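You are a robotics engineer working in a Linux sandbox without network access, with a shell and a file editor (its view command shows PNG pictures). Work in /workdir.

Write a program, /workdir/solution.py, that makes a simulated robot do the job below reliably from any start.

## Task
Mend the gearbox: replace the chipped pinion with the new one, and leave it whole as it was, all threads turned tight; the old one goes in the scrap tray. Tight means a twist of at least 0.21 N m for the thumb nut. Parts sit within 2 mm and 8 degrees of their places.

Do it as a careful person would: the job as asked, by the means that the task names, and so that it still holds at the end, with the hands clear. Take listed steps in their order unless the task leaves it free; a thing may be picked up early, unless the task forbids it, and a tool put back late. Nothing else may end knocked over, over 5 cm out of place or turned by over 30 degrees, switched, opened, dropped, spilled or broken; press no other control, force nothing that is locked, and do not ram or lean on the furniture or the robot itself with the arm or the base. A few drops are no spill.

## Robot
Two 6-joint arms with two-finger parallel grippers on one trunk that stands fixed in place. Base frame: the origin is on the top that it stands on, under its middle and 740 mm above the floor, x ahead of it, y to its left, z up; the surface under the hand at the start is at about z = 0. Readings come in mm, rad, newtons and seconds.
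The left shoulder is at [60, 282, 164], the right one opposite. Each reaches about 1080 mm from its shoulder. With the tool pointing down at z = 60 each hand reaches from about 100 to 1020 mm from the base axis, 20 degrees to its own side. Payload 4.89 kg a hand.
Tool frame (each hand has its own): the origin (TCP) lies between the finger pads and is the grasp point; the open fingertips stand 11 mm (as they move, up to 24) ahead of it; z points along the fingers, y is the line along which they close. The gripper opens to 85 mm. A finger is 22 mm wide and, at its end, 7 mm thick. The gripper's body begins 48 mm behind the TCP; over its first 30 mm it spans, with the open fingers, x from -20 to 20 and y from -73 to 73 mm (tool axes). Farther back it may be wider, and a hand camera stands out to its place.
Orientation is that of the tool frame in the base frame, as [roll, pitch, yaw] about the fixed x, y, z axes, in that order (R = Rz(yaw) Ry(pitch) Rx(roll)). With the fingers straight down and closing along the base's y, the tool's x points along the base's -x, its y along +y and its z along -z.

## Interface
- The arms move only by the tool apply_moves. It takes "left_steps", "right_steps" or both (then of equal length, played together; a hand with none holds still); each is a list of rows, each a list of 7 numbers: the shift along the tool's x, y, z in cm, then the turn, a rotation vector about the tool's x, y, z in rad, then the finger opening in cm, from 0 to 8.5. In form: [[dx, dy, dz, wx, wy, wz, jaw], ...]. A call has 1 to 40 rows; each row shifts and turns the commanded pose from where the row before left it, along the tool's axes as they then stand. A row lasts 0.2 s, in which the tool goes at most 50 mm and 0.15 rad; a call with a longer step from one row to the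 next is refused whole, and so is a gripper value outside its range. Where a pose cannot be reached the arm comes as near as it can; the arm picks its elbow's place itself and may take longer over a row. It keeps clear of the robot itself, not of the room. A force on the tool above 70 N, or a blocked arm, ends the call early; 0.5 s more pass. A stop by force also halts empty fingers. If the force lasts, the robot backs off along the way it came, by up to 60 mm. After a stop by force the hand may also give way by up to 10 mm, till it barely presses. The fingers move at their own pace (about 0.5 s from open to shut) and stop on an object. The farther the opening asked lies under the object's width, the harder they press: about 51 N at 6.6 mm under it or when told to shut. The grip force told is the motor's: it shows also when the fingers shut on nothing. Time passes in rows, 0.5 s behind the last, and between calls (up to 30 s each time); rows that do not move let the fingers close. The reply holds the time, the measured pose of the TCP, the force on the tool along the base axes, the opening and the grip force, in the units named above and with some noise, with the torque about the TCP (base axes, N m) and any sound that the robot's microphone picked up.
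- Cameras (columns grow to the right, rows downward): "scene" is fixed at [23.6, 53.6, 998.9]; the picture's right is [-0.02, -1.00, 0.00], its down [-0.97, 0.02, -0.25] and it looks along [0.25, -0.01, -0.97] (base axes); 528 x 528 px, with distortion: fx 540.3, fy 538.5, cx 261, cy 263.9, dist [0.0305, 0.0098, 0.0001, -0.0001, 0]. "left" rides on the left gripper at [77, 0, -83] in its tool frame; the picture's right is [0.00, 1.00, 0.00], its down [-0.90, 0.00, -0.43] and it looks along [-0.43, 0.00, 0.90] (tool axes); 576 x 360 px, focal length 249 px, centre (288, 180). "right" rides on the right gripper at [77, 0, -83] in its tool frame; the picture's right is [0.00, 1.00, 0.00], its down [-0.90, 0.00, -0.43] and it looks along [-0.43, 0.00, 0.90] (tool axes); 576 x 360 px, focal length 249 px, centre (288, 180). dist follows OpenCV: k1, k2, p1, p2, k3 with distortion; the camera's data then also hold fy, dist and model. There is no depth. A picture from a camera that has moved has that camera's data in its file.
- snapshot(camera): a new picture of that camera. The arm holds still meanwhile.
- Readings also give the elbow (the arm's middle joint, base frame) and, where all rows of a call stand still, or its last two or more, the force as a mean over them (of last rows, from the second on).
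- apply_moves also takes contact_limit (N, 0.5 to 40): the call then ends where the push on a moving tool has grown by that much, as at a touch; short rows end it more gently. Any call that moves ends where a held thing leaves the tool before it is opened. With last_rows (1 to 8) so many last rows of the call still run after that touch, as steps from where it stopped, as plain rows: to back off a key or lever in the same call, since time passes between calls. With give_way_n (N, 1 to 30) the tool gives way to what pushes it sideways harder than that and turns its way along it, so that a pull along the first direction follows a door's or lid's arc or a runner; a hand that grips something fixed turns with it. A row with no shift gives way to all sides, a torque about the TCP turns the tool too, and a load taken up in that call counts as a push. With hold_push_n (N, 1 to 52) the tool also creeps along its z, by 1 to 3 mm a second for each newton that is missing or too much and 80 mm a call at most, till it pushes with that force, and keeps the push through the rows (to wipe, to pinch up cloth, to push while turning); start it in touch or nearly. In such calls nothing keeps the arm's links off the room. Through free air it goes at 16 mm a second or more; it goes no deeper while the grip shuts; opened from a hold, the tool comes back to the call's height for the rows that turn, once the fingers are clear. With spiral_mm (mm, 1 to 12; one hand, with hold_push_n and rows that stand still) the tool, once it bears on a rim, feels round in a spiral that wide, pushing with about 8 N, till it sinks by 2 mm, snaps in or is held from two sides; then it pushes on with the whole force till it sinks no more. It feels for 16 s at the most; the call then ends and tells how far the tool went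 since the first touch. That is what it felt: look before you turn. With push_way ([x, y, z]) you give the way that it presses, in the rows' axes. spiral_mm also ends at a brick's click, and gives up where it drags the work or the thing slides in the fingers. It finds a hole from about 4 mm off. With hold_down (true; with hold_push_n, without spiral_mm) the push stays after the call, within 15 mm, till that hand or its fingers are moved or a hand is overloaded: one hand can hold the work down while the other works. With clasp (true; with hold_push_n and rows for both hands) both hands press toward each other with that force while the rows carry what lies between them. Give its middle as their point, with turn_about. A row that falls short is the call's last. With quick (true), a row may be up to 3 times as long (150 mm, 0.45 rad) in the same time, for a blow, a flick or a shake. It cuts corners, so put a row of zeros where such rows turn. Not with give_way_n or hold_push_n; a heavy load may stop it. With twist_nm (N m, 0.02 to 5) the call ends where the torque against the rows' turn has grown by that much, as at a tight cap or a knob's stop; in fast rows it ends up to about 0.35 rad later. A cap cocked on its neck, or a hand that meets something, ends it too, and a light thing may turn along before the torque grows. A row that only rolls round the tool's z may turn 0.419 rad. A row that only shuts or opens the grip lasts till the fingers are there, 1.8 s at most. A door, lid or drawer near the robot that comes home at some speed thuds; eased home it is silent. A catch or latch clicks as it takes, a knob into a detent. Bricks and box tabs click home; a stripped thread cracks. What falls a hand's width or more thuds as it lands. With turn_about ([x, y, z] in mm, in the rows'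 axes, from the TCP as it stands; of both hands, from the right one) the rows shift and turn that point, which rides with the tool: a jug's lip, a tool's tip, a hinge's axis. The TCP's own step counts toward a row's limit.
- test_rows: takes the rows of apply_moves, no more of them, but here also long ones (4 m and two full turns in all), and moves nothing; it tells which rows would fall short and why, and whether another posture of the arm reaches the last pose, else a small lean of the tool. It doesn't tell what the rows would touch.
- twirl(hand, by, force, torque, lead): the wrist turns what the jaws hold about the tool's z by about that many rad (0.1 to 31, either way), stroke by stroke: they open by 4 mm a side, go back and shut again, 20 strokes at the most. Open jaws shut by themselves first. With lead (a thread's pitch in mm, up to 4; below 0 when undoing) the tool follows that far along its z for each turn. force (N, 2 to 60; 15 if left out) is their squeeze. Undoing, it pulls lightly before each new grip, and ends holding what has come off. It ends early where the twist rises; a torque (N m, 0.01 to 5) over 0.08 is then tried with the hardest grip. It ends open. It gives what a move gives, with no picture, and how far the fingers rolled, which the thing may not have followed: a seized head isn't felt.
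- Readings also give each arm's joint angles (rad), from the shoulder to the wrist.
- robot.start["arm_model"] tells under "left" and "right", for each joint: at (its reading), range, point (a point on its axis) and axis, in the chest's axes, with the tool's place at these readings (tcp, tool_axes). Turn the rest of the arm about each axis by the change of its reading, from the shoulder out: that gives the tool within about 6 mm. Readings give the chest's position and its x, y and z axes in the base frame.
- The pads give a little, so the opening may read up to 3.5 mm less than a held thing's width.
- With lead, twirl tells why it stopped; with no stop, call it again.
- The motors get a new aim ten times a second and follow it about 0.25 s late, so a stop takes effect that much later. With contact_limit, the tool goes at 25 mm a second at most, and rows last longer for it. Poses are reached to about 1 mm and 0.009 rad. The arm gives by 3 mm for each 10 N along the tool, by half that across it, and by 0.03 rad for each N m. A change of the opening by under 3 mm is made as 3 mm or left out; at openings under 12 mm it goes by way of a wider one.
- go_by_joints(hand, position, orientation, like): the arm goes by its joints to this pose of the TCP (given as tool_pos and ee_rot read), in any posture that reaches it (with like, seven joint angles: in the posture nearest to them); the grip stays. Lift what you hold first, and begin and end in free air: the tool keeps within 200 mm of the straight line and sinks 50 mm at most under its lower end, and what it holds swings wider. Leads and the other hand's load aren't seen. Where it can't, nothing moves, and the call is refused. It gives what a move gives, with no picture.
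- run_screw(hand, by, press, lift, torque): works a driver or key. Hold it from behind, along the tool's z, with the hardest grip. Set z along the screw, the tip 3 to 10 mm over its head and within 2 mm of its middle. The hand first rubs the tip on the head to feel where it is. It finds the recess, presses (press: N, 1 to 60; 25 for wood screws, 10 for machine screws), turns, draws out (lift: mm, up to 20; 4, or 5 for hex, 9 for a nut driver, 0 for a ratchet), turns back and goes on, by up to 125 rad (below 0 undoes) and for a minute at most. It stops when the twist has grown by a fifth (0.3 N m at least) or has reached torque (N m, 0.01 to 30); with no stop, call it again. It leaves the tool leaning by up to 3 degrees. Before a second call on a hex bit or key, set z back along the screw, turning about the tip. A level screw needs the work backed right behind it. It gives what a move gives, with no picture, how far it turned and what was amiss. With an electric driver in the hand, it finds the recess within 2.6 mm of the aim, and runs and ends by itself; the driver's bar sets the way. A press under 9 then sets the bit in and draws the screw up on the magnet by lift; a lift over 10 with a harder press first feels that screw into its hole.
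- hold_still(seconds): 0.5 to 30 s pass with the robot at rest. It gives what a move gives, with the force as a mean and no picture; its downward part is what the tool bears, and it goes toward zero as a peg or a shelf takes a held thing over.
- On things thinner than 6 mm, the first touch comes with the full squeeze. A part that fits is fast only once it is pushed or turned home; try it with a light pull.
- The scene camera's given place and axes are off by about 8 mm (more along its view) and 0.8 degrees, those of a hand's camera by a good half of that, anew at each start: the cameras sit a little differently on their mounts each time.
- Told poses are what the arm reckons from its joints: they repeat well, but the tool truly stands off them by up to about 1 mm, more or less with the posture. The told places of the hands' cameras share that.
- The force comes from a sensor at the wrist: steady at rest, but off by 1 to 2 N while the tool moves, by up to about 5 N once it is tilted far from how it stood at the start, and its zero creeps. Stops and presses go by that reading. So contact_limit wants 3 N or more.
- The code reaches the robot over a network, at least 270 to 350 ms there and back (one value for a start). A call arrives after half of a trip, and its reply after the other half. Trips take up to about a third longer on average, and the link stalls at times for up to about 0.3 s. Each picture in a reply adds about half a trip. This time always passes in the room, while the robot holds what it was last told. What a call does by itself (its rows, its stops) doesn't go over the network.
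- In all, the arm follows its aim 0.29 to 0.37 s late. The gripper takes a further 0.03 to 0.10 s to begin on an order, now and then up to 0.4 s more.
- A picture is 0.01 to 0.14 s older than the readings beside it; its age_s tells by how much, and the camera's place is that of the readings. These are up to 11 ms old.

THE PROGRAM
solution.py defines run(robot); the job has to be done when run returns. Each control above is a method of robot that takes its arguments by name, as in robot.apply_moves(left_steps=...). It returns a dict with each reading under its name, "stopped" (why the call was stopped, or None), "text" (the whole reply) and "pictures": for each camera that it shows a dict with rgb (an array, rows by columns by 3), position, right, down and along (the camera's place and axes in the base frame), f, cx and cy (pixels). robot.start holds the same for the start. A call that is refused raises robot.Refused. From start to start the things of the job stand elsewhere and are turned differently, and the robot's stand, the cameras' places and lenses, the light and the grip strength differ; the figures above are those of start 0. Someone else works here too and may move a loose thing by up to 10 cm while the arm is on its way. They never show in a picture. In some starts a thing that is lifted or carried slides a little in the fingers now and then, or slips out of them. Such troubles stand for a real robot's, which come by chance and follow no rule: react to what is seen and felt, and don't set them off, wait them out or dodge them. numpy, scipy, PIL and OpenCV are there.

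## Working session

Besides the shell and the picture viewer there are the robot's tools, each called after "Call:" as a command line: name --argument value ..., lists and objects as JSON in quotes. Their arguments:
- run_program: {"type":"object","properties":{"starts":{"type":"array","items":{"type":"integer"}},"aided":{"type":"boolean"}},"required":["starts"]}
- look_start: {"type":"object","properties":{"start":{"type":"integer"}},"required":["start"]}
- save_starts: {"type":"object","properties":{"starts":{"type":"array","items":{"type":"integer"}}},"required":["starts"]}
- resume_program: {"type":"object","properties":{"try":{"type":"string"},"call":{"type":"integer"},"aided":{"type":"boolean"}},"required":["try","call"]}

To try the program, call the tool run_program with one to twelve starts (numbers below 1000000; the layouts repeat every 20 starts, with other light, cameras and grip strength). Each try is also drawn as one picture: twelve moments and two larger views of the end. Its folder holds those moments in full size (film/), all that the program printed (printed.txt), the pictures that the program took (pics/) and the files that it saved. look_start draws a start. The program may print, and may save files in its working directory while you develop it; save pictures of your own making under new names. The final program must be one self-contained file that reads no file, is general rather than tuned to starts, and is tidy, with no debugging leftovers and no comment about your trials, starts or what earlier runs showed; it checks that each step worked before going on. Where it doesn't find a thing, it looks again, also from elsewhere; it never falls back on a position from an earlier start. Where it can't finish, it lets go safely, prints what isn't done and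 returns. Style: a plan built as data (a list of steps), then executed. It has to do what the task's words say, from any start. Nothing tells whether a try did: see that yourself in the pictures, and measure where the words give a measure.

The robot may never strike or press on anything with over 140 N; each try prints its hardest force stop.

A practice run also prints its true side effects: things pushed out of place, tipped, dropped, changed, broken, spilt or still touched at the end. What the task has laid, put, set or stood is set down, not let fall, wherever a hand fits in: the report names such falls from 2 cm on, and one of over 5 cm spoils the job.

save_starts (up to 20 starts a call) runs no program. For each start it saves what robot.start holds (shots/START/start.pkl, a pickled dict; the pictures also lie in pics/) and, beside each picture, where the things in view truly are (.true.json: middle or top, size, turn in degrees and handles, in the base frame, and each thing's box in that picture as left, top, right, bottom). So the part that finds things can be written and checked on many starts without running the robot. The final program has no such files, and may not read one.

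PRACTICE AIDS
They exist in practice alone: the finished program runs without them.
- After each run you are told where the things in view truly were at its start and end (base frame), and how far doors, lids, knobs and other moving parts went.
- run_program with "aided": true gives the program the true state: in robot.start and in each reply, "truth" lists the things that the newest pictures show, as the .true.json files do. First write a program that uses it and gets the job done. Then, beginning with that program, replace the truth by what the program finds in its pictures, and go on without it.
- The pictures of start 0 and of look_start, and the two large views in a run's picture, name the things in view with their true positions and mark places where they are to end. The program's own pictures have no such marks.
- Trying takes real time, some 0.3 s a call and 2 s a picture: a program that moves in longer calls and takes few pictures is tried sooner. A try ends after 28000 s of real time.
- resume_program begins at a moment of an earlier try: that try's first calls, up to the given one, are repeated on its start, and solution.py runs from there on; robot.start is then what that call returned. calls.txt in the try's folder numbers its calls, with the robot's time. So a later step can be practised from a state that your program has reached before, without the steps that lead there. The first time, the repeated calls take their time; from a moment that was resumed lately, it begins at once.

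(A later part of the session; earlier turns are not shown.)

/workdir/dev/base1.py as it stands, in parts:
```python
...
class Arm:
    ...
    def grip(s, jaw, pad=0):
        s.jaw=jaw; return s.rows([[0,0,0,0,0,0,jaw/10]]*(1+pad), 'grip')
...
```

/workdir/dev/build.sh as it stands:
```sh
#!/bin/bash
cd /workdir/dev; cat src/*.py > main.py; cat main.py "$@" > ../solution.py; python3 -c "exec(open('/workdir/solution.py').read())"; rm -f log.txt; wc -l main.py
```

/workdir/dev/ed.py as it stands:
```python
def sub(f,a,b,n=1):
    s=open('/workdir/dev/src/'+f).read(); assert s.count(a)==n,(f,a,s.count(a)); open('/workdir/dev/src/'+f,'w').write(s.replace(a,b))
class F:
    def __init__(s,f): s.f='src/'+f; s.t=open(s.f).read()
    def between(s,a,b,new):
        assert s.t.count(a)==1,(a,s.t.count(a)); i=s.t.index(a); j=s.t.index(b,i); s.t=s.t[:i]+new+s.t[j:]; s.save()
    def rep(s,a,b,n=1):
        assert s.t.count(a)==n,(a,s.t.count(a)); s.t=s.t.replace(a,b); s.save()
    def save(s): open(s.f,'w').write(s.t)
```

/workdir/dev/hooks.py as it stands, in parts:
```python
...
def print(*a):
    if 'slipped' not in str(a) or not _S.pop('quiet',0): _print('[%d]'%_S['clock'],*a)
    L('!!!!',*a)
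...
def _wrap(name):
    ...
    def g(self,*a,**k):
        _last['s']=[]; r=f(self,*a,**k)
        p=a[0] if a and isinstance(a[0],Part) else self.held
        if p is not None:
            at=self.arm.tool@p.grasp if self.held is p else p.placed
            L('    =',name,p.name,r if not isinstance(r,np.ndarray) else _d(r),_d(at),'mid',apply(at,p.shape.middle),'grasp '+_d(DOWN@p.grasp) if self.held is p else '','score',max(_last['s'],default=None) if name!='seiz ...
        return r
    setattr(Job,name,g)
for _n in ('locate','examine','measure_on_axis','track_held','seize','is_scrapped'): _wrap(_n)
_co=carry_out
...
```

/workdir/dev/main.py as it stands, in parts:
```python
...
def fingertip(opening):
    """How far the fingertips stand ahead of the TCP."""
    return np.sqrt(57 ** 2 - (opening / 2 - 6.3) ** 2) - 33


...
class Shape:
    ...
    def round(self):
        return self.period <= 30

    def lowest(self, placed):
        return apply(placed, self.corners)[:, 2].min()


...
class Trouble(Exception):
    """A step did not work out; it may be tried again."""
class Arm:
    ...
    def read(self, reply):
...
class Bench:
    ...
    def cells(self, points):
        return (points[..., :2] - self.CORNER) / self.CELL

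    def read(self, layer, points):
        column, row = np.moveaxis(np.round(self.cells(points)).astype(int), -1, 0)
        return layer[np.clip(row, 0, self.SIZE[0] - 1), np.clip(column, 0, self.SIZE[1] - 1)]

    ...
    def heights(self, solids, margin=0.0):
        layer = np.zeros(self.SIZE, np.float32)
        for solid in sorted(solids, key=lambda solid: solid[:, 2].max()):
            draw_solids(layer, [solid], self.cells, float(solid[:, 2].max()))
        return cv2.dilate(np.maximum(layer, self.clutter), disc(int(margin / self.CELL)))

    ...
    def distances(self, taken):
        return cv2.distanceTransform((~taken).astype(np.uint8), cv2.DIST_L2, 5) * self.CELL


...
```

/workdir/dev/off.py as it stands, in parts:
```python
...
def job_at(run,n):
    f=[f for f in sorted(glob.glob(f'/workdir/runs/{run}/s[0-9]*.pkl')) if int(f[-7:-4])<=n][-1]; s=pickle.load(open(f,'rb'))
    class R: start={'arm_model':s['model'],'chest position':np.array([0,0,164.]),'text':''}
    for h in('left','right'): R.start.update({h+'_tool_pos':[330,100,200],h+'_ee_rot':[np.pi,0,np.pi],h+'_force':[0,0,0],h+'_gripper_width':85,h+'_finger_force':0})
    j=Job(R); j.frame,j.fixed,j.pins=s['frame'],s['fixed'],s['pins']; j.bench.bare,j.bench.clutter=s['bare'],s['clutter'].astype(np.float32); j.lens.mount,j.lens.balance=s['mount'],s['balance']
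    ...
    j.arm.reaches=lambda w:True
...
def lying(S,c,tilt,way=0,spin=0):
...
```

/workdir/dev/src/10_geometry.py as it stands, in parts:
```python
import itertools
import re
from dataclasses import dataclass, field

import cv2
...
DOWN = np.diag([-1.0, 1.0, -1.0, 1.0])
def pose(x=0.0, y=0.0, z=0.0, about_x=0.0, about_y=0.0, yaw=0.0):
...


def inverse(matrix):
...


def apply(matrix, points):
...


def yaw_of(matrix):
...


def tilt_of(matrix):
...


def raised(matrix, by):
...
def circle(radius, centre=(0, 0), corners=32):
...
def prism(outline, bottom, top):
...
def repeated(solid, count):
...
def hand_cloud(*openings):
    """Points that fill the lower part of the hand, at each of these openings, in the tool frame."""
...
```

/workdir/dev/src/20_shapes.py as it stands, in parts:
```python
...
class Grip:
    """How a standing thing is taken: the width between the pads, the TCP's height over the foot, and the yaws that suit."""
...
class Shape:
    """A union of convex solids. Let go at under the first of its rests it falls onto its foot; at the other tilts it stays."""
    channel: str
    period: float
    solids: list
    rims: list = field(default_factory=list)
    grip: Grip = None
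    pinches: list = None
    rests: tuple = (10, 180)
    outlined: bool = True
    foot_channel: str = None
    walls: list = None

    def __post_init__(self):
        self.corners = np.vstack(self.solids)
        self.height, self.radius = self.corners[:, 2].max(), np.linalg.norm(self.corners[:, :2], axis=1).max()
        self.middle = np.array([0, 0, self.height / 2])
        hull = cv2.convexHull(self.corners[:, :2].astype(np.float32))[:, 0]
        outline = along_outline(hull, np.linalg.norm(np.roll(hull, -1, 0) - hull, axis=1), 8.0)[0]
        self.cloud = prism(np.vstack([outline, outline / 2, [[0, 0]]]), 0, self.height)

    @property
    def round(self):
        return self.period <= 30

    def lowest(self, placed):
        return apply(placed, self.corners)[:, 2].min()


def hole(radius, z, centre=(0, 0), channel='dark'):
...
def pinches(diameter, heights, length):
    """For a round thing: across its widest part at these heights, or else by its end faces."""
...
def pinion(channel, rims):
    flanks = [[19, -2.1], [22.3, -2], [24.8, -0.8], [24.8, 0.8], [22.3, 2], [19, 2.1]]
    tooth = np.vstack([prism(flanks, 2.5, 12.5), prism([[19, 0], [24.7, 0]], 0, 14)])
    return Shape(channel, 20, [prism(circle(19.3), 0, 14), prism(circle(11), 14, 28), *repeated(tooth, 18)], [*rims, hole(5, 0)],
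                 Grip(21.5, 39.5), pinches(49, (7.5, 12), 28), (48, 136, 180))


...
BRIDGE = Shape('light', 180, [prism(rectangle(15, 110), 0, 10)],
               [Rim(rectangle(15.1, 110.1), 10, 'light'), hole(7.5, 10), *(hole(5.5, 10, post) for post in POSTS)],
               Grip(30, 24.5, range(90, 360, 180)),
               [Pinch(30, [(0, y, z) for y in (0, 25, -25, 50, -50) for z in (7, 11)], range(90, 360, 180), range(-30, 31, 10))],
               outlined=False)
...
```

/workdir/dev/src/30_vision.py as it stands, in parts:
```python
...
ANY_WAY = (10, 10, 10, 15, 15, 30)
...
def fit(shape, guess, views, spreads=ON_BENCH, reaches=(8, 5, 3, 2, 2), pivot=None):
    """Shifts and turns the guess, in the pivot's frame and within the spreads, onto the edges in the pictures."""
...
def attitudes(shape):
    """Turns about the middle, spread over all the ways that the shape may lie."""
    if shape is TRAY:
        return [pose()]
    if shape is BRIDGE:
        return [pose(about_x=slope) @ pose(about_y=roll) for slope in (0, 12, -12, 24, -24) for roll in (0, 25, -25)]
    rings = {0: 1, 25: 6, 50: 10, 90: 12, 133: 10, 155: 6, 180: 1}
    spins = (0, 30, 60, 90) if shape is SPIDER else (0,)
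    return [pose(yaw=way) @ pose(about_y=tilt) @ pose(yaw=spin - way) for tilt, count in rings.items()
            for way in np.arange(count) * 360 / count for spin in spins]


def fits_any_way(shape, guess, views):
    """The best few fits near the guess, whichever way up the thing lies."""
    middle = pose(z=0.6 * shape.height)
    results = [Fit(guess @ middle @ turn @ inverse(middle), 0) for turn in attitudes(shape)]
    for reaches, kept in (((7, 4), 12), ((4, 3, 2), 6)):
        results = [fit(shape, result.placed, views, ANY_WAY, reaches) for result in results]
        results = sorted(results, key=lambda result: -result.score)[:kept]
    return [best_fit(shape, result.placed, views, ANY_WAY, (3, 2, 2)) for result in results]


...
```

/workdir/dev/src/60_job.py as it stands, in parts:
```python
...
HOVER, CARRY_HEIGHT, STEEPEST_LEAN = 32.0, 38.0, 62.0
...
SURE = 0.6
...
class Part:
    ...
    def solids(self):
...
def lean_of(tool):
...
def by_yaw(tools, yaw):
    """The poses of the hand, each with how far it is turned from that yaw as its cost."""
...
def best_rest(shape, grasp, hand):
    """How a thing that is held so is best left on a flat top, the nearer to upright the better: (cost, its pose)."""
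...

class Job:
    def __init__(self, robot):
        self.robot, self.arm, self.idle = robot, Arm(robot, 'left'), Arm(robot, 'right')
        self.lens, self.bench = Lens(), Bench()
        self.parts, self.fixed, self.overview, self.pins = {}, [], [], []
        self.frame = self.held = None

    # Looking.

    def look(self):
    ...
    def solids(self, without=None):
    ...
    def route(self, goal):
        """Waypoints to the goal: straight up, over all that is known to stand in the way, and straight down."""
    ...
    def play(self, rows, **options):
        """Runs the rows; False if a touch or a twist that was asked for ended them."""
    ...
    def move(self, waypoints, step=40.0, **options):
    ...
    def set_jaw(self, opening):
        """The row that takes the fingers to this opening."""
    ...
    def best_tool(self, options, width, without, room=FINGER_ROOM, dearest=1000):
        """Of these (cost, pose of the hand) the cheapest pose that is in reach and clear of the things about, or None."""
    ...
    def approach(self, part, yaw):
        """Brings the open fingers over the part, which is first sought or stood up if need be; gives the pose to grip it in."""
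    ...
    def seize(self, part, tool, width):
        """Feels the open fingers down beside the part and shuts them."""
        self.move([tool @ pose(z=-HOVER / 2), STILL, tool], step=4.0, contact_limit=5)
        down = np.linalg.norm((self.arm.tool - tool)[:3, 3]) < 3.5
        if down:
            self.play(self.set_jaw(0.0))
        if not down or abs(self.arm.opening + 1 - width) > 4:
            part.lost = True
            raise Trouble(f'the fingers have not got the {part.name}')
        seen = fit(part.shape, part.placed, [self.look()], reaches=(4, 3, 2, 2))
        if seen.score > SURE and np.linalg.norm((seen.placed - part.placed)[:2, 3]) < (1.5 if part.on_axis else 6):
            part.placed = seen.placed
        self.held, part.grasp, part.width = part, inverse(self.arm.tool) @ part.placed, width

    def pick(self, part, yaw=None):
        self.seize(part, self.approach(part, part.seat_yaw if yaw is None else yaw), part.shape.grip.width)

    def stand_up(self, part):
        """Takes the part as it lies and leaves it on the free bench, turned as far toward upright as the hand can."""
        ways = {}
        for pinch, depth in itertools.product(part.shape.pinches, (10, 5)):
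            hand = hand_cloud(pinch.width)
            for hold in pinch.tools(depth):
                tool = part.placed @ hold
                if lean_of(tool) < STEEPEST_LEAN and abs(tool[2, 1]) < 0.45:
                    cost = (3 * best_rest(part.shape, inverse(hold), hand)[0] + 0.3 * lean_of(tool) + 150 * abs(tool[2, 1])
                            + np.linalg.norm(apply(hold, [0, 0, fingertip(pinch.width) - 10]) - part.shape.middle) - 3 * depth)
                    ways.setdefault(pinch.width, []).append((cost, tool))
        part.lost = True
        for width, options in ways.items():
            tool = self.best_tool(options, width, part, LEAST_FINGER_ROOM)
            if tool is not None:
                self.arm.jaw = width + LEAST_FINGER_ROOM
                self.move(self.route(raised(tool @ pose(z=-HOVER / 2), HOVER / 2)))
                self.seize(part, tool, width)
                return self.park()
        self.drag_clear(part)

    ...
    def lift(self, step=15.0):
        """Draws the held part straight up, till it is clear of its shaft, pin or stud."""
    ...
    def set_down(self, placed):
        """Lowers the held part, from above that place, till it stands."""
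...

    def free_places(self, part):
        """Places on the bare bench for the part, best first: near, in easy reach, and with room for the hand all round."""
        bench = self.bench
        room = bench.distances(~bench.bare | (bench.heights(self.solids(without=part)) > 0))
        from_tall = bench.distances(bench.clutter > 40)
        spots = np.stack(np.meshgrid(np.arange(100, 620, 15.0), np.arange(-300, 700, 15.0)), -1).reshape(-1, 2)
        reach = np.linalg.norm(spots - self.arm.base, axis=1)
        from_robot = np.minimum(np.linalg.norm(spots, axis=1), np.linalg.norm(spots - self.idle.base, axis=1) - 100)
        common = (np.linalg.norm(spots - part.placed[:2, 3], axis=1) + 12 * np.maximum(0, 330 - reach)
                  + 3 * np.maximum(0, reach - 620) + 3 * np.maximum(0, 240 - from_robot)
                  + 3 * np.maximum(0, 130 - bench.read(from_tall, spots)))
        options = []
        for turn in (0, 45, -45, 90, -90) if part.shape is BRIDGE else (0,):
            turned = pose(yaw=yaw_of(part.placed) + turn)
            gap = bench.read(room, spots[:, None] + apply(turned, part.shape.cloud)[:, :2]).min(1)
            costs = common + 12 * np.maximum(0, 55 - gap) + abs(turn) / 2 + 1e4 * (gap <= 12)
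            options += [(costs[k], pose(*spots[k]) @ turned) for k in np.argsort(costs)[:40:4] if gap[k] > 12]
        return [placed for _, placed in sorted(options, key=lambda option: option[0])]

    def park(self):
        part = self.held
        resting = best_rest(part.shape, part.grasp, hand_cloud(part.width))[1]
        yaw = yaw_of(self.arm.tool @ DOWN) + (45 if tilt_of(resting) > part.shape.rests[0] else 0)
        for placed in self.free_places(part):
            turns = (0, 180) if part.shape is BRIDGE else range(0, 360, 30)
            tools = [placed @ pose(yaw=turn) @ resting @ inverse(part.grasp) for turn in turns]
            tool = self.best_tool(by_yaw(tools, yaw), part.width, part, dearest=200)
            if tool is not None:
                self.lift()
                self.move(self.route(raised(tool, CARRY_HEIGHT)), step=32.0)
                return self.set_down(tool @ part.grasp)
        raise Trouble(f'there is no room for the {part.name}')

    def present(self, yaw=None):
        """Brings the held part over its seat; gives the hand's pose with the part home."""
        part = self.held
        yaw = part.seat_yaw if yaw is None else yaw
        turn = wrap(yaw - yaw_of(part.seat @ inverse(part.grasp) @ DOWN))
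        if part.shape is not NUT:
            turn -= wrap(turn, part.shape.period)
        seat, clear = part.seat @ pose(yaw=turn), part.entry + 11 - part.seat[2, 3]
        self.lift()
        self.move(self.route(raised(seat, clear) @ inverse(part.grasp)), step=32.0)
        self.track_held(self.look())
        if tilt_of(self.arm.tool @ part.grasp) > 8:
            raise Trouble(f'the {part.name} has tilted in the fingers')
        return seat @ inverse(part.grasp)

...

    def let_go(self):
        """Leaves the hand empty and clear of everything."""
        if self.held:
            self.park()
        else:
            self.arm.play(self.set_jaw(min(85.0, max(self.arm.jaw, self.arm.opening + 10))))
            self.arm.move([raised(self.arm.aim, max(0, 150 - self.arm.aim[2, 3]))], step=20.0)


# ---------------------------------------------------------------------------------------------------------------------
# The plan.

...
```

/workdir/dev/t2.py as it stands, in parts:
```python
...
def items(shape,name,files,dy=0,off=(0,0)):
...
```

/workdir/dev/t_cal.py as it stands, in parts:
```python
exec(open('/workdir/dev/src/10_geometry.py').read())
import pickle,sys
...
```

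```bash
cd /workdir/dev; cat > /tmp/e.py <<'EOF'
from ed import *
f=F('20_shapes.py')
f.rep("""    walls: list = None

""","""    walls: list = None
    blank: object = None

""")
f.rep("""    return Shape(channel, 20, [prism(circle(19.3), 0, 14), prism(circle(11), 14, 28), *repeated(tooth, 18)], [*rims, hole(5, 0)],
                 Grip(21.5, 39.5), pinches(49, (7.5, 12), 28), (48, 136, 180))
""","""    hub, rims = prism(circle(11), 14, 28), [*rims, hole(5, 0)]
    return Shape(channel, 20, [prism(circle(19.3), 0, 14), hub, *repeated(tooth, 18)], rims, Grip(21.5, 39.5),
                 pinches(49, (7.5, 12), 28), (48, 136, 180), blank=Shape(channel, 20, [prism(circle(23), 1, 13), hub], rims))
""")
f=F('30_vision.py')
f.rep('''    """The best few fits near the guess, whichever way up the thing lies."""''','''    """The best few fits near the guess, whichever way up the thing lies; teeth are left out at first."""''')
f.rep("results = [fit(shape, result.placed, views, ANY_WAY, reaches) for result in results]","results = [fit(shape.blank or shape, result.placed, views, ANY_WAY, reaches) for result in results]")
f=F('60_job.py')
f.between("""        seen = fit(part.shape, part.placed, [self.look()], reaches=(4, 3, 2, 2))""","    def stand_up","""        self.held, part.grasp, part.width = part, inverse(self.arm.tool) @ part.placed, width

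    def pick(self, part, yaw=None):
        self.seize(part, self.approach(part, part.seat_yaw if yaw is None else yaw), part.shape.grip.width)
        seen = fit(part.shape, part.placed, [self.look()], reaches=(4, 3, 2, 2))
        if seen.score > SURE and np.linalg.norm((seen.placed - part.placed)[:2, 3]) < (1.5 if part.on_axis else 6):
            part.placed, part.grasp = seen.placed, inverse(self.arm.tool) @ seen.placed

""")
f.between("    def free_places","    def present",'''    def free_places(self, part, around=55.0):
        """Places on the bare bench for the part, best first: near, in easy reach, and with so much room for the hand around."""
        bench = self.bench
        room = bench.distances(~bench.bare | (bench.heights(self.solids(without=part)) > 0))
        from_tall = bench.distances(bench.clutter > 40)
        spots = np.stack(np.meshgrid(np.arange(100, 620, 15.0), np.arange(-300, 700, 15.0)), -1).reshape(-1, 2)
        reach = np.linalg.norm(spots - self.arm.base, axis=1)
        from_robot = np.minimum(np.linalg.norm(spots, axis=1), np.linalg.norm(spots - self.idle.base, axis=1) - 100)
        common = (np.linalg.norm(spots - part.placed[:2, 3], axis=1) + 12 * np.maximum(0, 275 + around - reach)
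                  + 3 * np.maximum(0, reach + around - 675) + 3 * np.maximum(0, 185 + around - from_robot)
                  + 3 * np.maximum(0, 75 + around - bench.read(from_tall, spots)))
        options = []
        for turn in (0, 45, -45, 90, -90) if part.shape is BRIDGE else (0,):
            turned = pose(yaw=yaw_of(part.placed) + turn)
            gap = bench.read(room, spots[:, None] + apply(turned, part.shape.cloud)[:, :2]).min(1)
            costs = common + 12 * np.maximum(0, around - gap) + abs(turn) / 2 + 1e4 * (gap <= 12)
            ranked = np.argsort(costs)[np.arange(20) ** 2]
            options += [(costs[k], pose(*spots[k]) @ turned) for k in ranked if gap[k] > 12]
        return [placed for _, placed in sorted(options, key=lambda option: option[0])]

    def park(self):
        """Leaves the held part on the free bench; with more room about it if the hand has to lean, now or next time."""
        part = self.held
        resting = best_rest(part.shape, part.grasp, hand_cloud(part.width))[1]
        lies = tilt_of(resting) > part.shape.rests[0]
        yaw = yaw_of(self.arm.tool @ DOWN) + 45 * lies
        for placed in self.free_places(part, 130.0 if lies or lean_of(resting @ inverse(part.grasp)) > 25 else 55.0):
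            turns = (0, 180) if part.shape is BRIDGE else range(0, 360, 30)
            tools = [placed @ pose(yaw=turn) @ resting @ inverse(part.grasp) for turn in turns]
            tool = self.best_tool(by_yaw(tools, yaw), part.width, part, dearest=200)
            if tool is not None:
                self.lift()
                self.move(self.route(raised(tool, CARRY_HEIGHT)), step=32.0)
                return self.set_down(tool @ part.grasp)
        raise Trouble(f'there is no room for the {part.name}')

''')
f.between("    def let_go","\n\n# -----",'''    def let_go(self):
        """Leaves the hand empty and clear of everything; what cannot be parked is lowered where the hand is."""
        if self.held:
            with suppress(Trouble):
                return self.park()
        if self.held:
            self.arm.move([raised(self.arm.aim, -self.arm.aim[2, 3])], step=4.0, contact_limit=4)
            self.held.placed, self.held.lost, self.held = self.arm.tool @ self.held.grasp, True, None
        self.arm.play(self.set_jaw(min(85.0, max(self.arm.jaw, self.arm.opening + 10))))
        self.arm.move([raised(self.arm.aim, max(0, 150 - self.arm.aim[2, 3]))], step=20.0)
''')
sub('10_geometry.py',"import re\n","import re\nfrom contextlib import suppress\n")
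sub('hooks.py'.replace('hooks.py','../hooks.py'),"'track_held','seize',","'track_held','pick','seize',")
sub('../hooks.py',"if name!='seize' else","if name!='pick' else")
EOF
python3 /tmp/e.py; ./build.sh; cat > t18.py <<'EOF'
exec(open('/workdir/dev/off.py').read())
L=[]
for run,n in [('021_start1',228),('021_start8',62),('021_start3',230),('021_start4',200),('021_start6',200),('021_start5',30)]:
    j=job_at(run,n); p=j.parts['new pinion']
    b=j.bench; H=b.heights(j.solids()); im=np.dstack([b.bare*90+np.minimum(H,160)]*3).astype(np.uint8); im[...,2]=np.where(H>0,255,im[...,2])
    for around,col in((55,(0,255,0)),(130,(255,255,0))):
        F=j.free_places(p,around); print(run,around,[tuple(f[:2,3].astype(int).tolist()) for f in F[:4]])
        for k,f in enumerate(F): cv2.circle(im,tuple(b.cells(f[:3,3]).astype(int).tolist()),5 if k==0 else 2,col,-1)
    L.append(np.ascontiguousarray(im.transpose(1,0,2)[::-1,::-1]))
cv2.imwrite('/tmp/m1.png',np.vstack([np.hstack(L[:3]),np.hstack(L[3:])]))
EOF
python3 t18.py
```

```text
1421 main.pyTraceback (most recent call last):
  File "/tmp/e.py", line 1, in <module>
    from ed import *
ModuleNotFoundError: No module named 'ed'
Traceback (most recent call last):
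  File "/workdir/dev/t18.py", line 7, in <module>
    F=j.free_places(p,around); print(run,around,[tuple(f[:2,3].astype(int).tolist()) for f in F[:4]])
TypeError: Job.free_places() takes 2 positional arguments but 3 were given
```

View /tmp/m1.png

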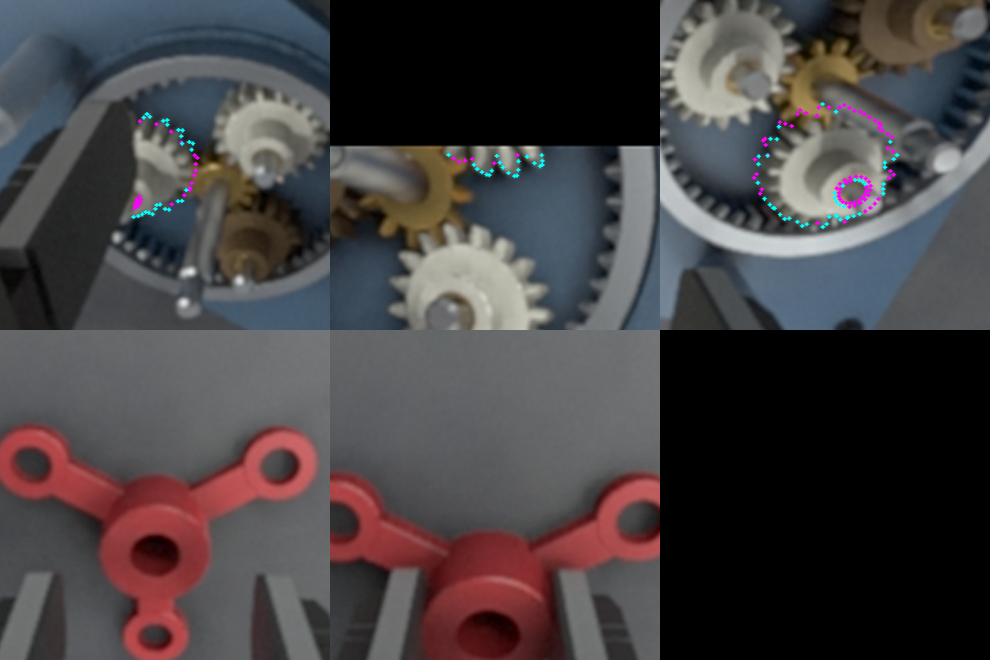

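```bash
cd /workdir/dev; PYTHONPATH=. python3 /tmp/e.py && ./build.sh && python3 t18.py
```

```text
1430 main.py
021_start1 55 [(175, -75), (205, -105), (160, -75), (190, -105)]
021_start1 130 [(175, -75), (190, -90), (160, -75), (160, -60)]
021_start8 55 [(130, -135), (115, -135), (100, -150), (145, -120)]
021_start8 130 [(445, 540), (460, 540), (475, 540), (445, 525)]
021_start3 55 [(220, -120), (205, -105), (190, -120), (175, -120)]
021_start3 130 [(175, -120), (160, -120), (190, -120), (160, -135)]
021_start4 55 [(130, 90), (460, 225), (130, 75), (130, 105)]
021_start4 130 [(475, -285), (475, -270), (490, -240), (475, -240)]
021_start6 55 [(205, -75), (190, -75), (160, -75), (145, -60)]
021_start6 130 [(460, 585), (475, 585), (445, 600), (490, 600)]
021_start5 55 [(310, -90), (325, -105), (235, -75), (220, -75)]
021_start5 130 [(460, 540), (475, 540), (460, 555), (490, 525)]
```

View /tmp/m1.png

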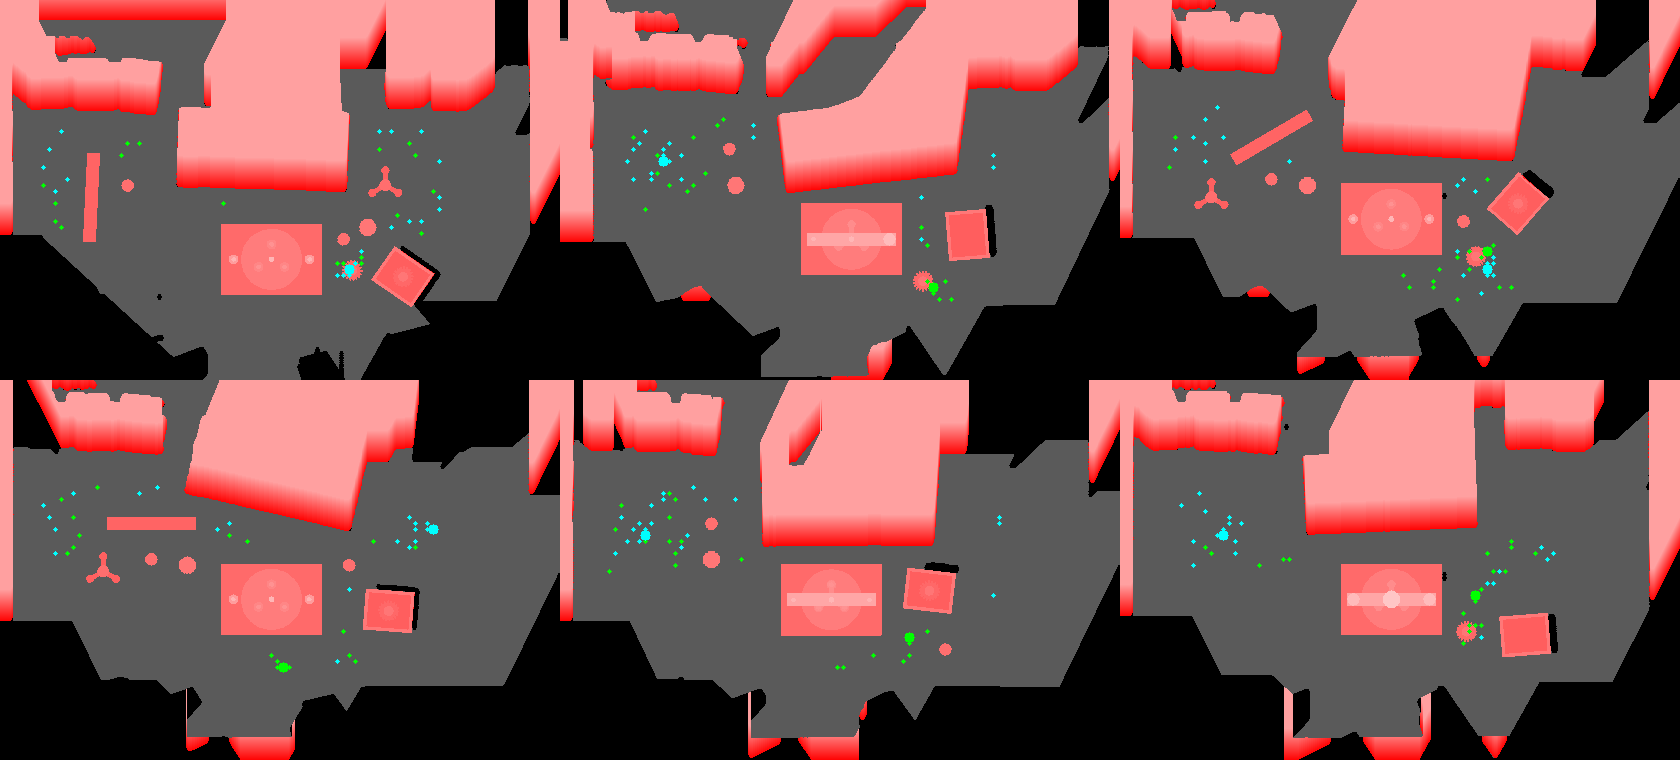

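```bash
cd /workdir/dev; cat > /tmp/e.py <<'EOF'
from ed import *
f=F('60_job.py')
f.rep('''class Job:
''','''def ways_to_right(shape, placed):
    """For each width at which a thing that lies so can be taken: (cost, pose of the hand), the cheapest first."""
    ways = {}
    for pinch, depth in itertools.product(shape.pinches, (10, 5)):
        hand = hand_cloud(pinch.width)
        for hold in pinch.tools(depth):
            tool = placed @ hold
            if lean_of(tool) < STEEPEST_LEAN and abs(tool[2, 1]) < 0.45:
                cost = (3 * best_rest(shape, inverse(hold), hand)[0] + 0.3 * lean_of(tool) + 150 * abs(tool[2, 1])
                        + np.linalg.norm(apply(hold, [0, 0, fingertip(pinch.width) - 10]) - shape.middle) - 3 * depth)
                ways.setdefault(pinch.width, []).append((cost, tool))
    return [(width, sorted(options, key=lambda option: option[0])) for width, options in ways.items()]


class Job:
''')
f.between("        ways = {}\n        for pinch, depth in itertools.product(part.shape","            tool = self.best_tool(options, width, part, LEAST","""        part.lost = True
        for width, options in ways_to_right(part.shape, part.placed):
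""")
f.between("    def free_places","    def present",'''    def free_places(self, part):
        """Places all over the bare bench for the part, best first: near, in easy reach, and with room for the hand all round."""
        bench = self.bench
        room = bench.distances(~bench.bare | (bench.heights(self.solids(without=part)) > 0))
        from_tall = bench.distances(bench.clutter > 40)
        spots = np.stack(np.meshgrid(np.arange(100, 620, 15.0), np.arange(-300, 700, 15.0)), -1).reshape(-1, 2)
        reach = np.linalg.norm(spots - self.arm.base, axis=1)
        from_robot = np.minimum(np.linalg.norm(spots, axis=1), np.linalg.norm(spots - self.idle.base, axis=1) - 100)
        common = (np.linalg.norm(spots - part.placed[:2, 3], axis=1) + 12 * np.maximum(0, 330 - reach)
                  + 3 * np.maximum(0, reach - 620) + 3 * np.maximum(0, 240 - from_robot)
                  + 3 * np.maximum(0, 130 - bench.read(from_tall, spots)))
        options = []
        for turn in (0, 45, -45, 90, -90) if part.shape is BRIDGE else (0,):
            turned = pose(yaw=yaw_of(part.placed) + turn)
            gap = bench.read(room, spots[:, None] + apply(turned, part.shape.cloud)[:, :2]).min(1)
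            costs = common + 12 * np.maximum(0, 55 - gap) + abs(turn) / 2 + 1e4 * (gap <= 12)
            options += [(costs[k], pose(*spots[k]) @ turned) for k in np.argsort(costs)[np.arange(26) ** 2] if gap[k] > 12]
        return [placed for _, placed in sorted(options, key=lambda option: option[0])]

    def park(self):
        """Leaves the held part on the free bench; if not yet upright, then so that the hand can go on righting it."""
        part = self.held
        resting = best_rest(part.shape, part.grasp, hand_cloud(part.width))[1]
        next_ways = ways_to_right(part.shape, resting)[:1] if tilt_of(resting) > part.shape.rests[0] else []

        def can_go_on(spot, ways):
            return all(self.best_tool([(0, spot @ tool) for cost, tool in options[:12] if cost < options[0][0] + 50],
                                      width, part, LEAST_FINGER_ROOM, dearest=200) is not None for width, options in ways)
        for ways, place in itertools.product((next_ways, []), self.free_places(part)):
            spots = [place @ pose(yaw=turn) for turn in range(0, 360, 180 if part.shape is BRIDGE else 30)]
            tools = [spot @ resting @ inverse(part.grasp) for spot in spots if can_go_on(spot, ways)]
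            tool = self.best_tool(by_yaw(tools, yaw_of(self.arm.tool @ DOWN)), part.width, part, dearest=200)
            if tool is not None:
                self.lift()
                self.move(self.route(raised(tool, CARRY_HEIGHT)), step=32.0)
                return self.set_down(tool @ part.grasp)
        raise Trouble(f'there is no room for the {part.name}')

''')
EOF
PYTHONPATH=. python3 /tmp/e.py && ./build.sh; cat > t19.py <<'EOF'
exec(open('/workdir/dev/off.py').read())
j=job_at('021_start1',228)
def seq(j,name,c,tilt,way):
    p=j.parts[name]; keep=p.placed; p.placed=lying(p.shape,c,tilt,way); p.lost=False; out=[]
    for k in range(5):
        last={}
        s=plan(j,p); out.append(s)
        if 'DRAG' in s or '->' not in s: break
        p.placed=LAST[0]
        if tilt_of(p.placed)<p.shape.rests[0]: break
    print(name,tilt,way,'\n    '+'\n    '.join(out)); p.placed=keep
LAST=[0]
_plan=plan
def plan(j,p):
    out=[]; j.move=lambda *a,**k:True; j.play=lambda *a,**k:True
    def seize(part,tool,width): j.held,part.grasp,part.width=part,inverse(tool)@part.placed,width; j.arm.tool=j.arm.aim=tool; out.append('w%.0f lean%+.0f'%(width,lean_of(tool)*np.sign(tool[2,0])))
    def set_down(placed): t=placed@inverse(j.held.grasp); LAST[0]=placed; out.append('-> tilt %.0f lean%+.0f fall %.1f at %s'%(tilt_of(placed),lean_of(t)*np.sign(t[2,0]),j.held.shape.lowest(placed),placed[:2,3])); j.held=None
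    j.seize,j.set_down=seize,set_down; j.drag_clear=lambda part:out.append('DRAG'); t0=time.time()
    try: j.stand_up(p)
    except Trouble as e: out.append(str(e)); j.held=None
    return ' '.join(out)+' %.1fs'%(time.time()-t0)
for way in (0,90,180,270):
    seq(j,'new pinion',(205,-53),137,way)
for name,tilt in (('new pinion',180),('right nut',180),('knob',180),('spider',180),('knob',47),('right nut',90)): seq(j,name,(190,-70),tilt,30)
EOF
python3 t19.py
```

```text
1437 main.py
new pinion 137 0 
    w49 lean-37 -> tilt 38 lean+62 fall -0.0 at [166.4 -75. ] 0.7s
new pinion 137 90 
    w49 lean+10 -> tilt 136 lean+4 fall 0.0 at [181.9 -81.9] 1.2s
    w49 lean-36 -> tilt 38 lean+62 fall -0.0 at [166.7 -72.8] 0.7s
new pinion 137 180 
    w49 lean-47 -> tilt 28 lean+62 fall 0.0 at [153.4 -60. ] 0.7s
new pinion 137 270 
    w49 lean+54 -> tilt 43 lean-47 fall 0.0 at [166.7 -70.2] 0.7s
new pinion 180 30 
    w49 lean+0 -> tilt 136 lean-44 fall -0.0 at [150.3 -60. ] 2.9s
    w49 lean-36 -> tilt 38 lean+62 fall -0.0 at [166.4 -75. ] 0.7s
right nut 180 30 
    DRAG 1.9s
knob 180 30 
    DRAG 1.8s
spider 180 30 
    w18 lean+0 -> tilt 180 lean+0 fall 0.0 at [ 385. -165.] 0.8s
    w18 lean+60 -> tilt 58 lean-62 fall -0.0 at [ 379. -201.] 0.4s
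knob 47 30 
    w42 lean+7 -> tilt 0 lean-40 fall -0.0 at [ 280. -135.] 0.9s
right nut 90 30 
    w30 lean+50 -> tilt 0 lean-40 fall -0.0 at [250. -60.] 0.7s
```

```bash
cd /workdir/dev; cat > /tmp/e.py <<'EOF'
from ed import *
sub('30_vision.py',"for slope in (0, 12, -12, 24, -24) for roll in (0, 25, -25)]","for slope in (0, 12, -12, 24, -24) for roll in (0, 25, -25, 90)]")
EOF
PYTHONPATH=. python3 /tmp/e.py; sed -i 's/^P_DROP,SEED=.*/P_DROP,SEED=0.3,1/' x3.py; ./build.sh hooks.py x3.py
```

```text
1437 main.py
```

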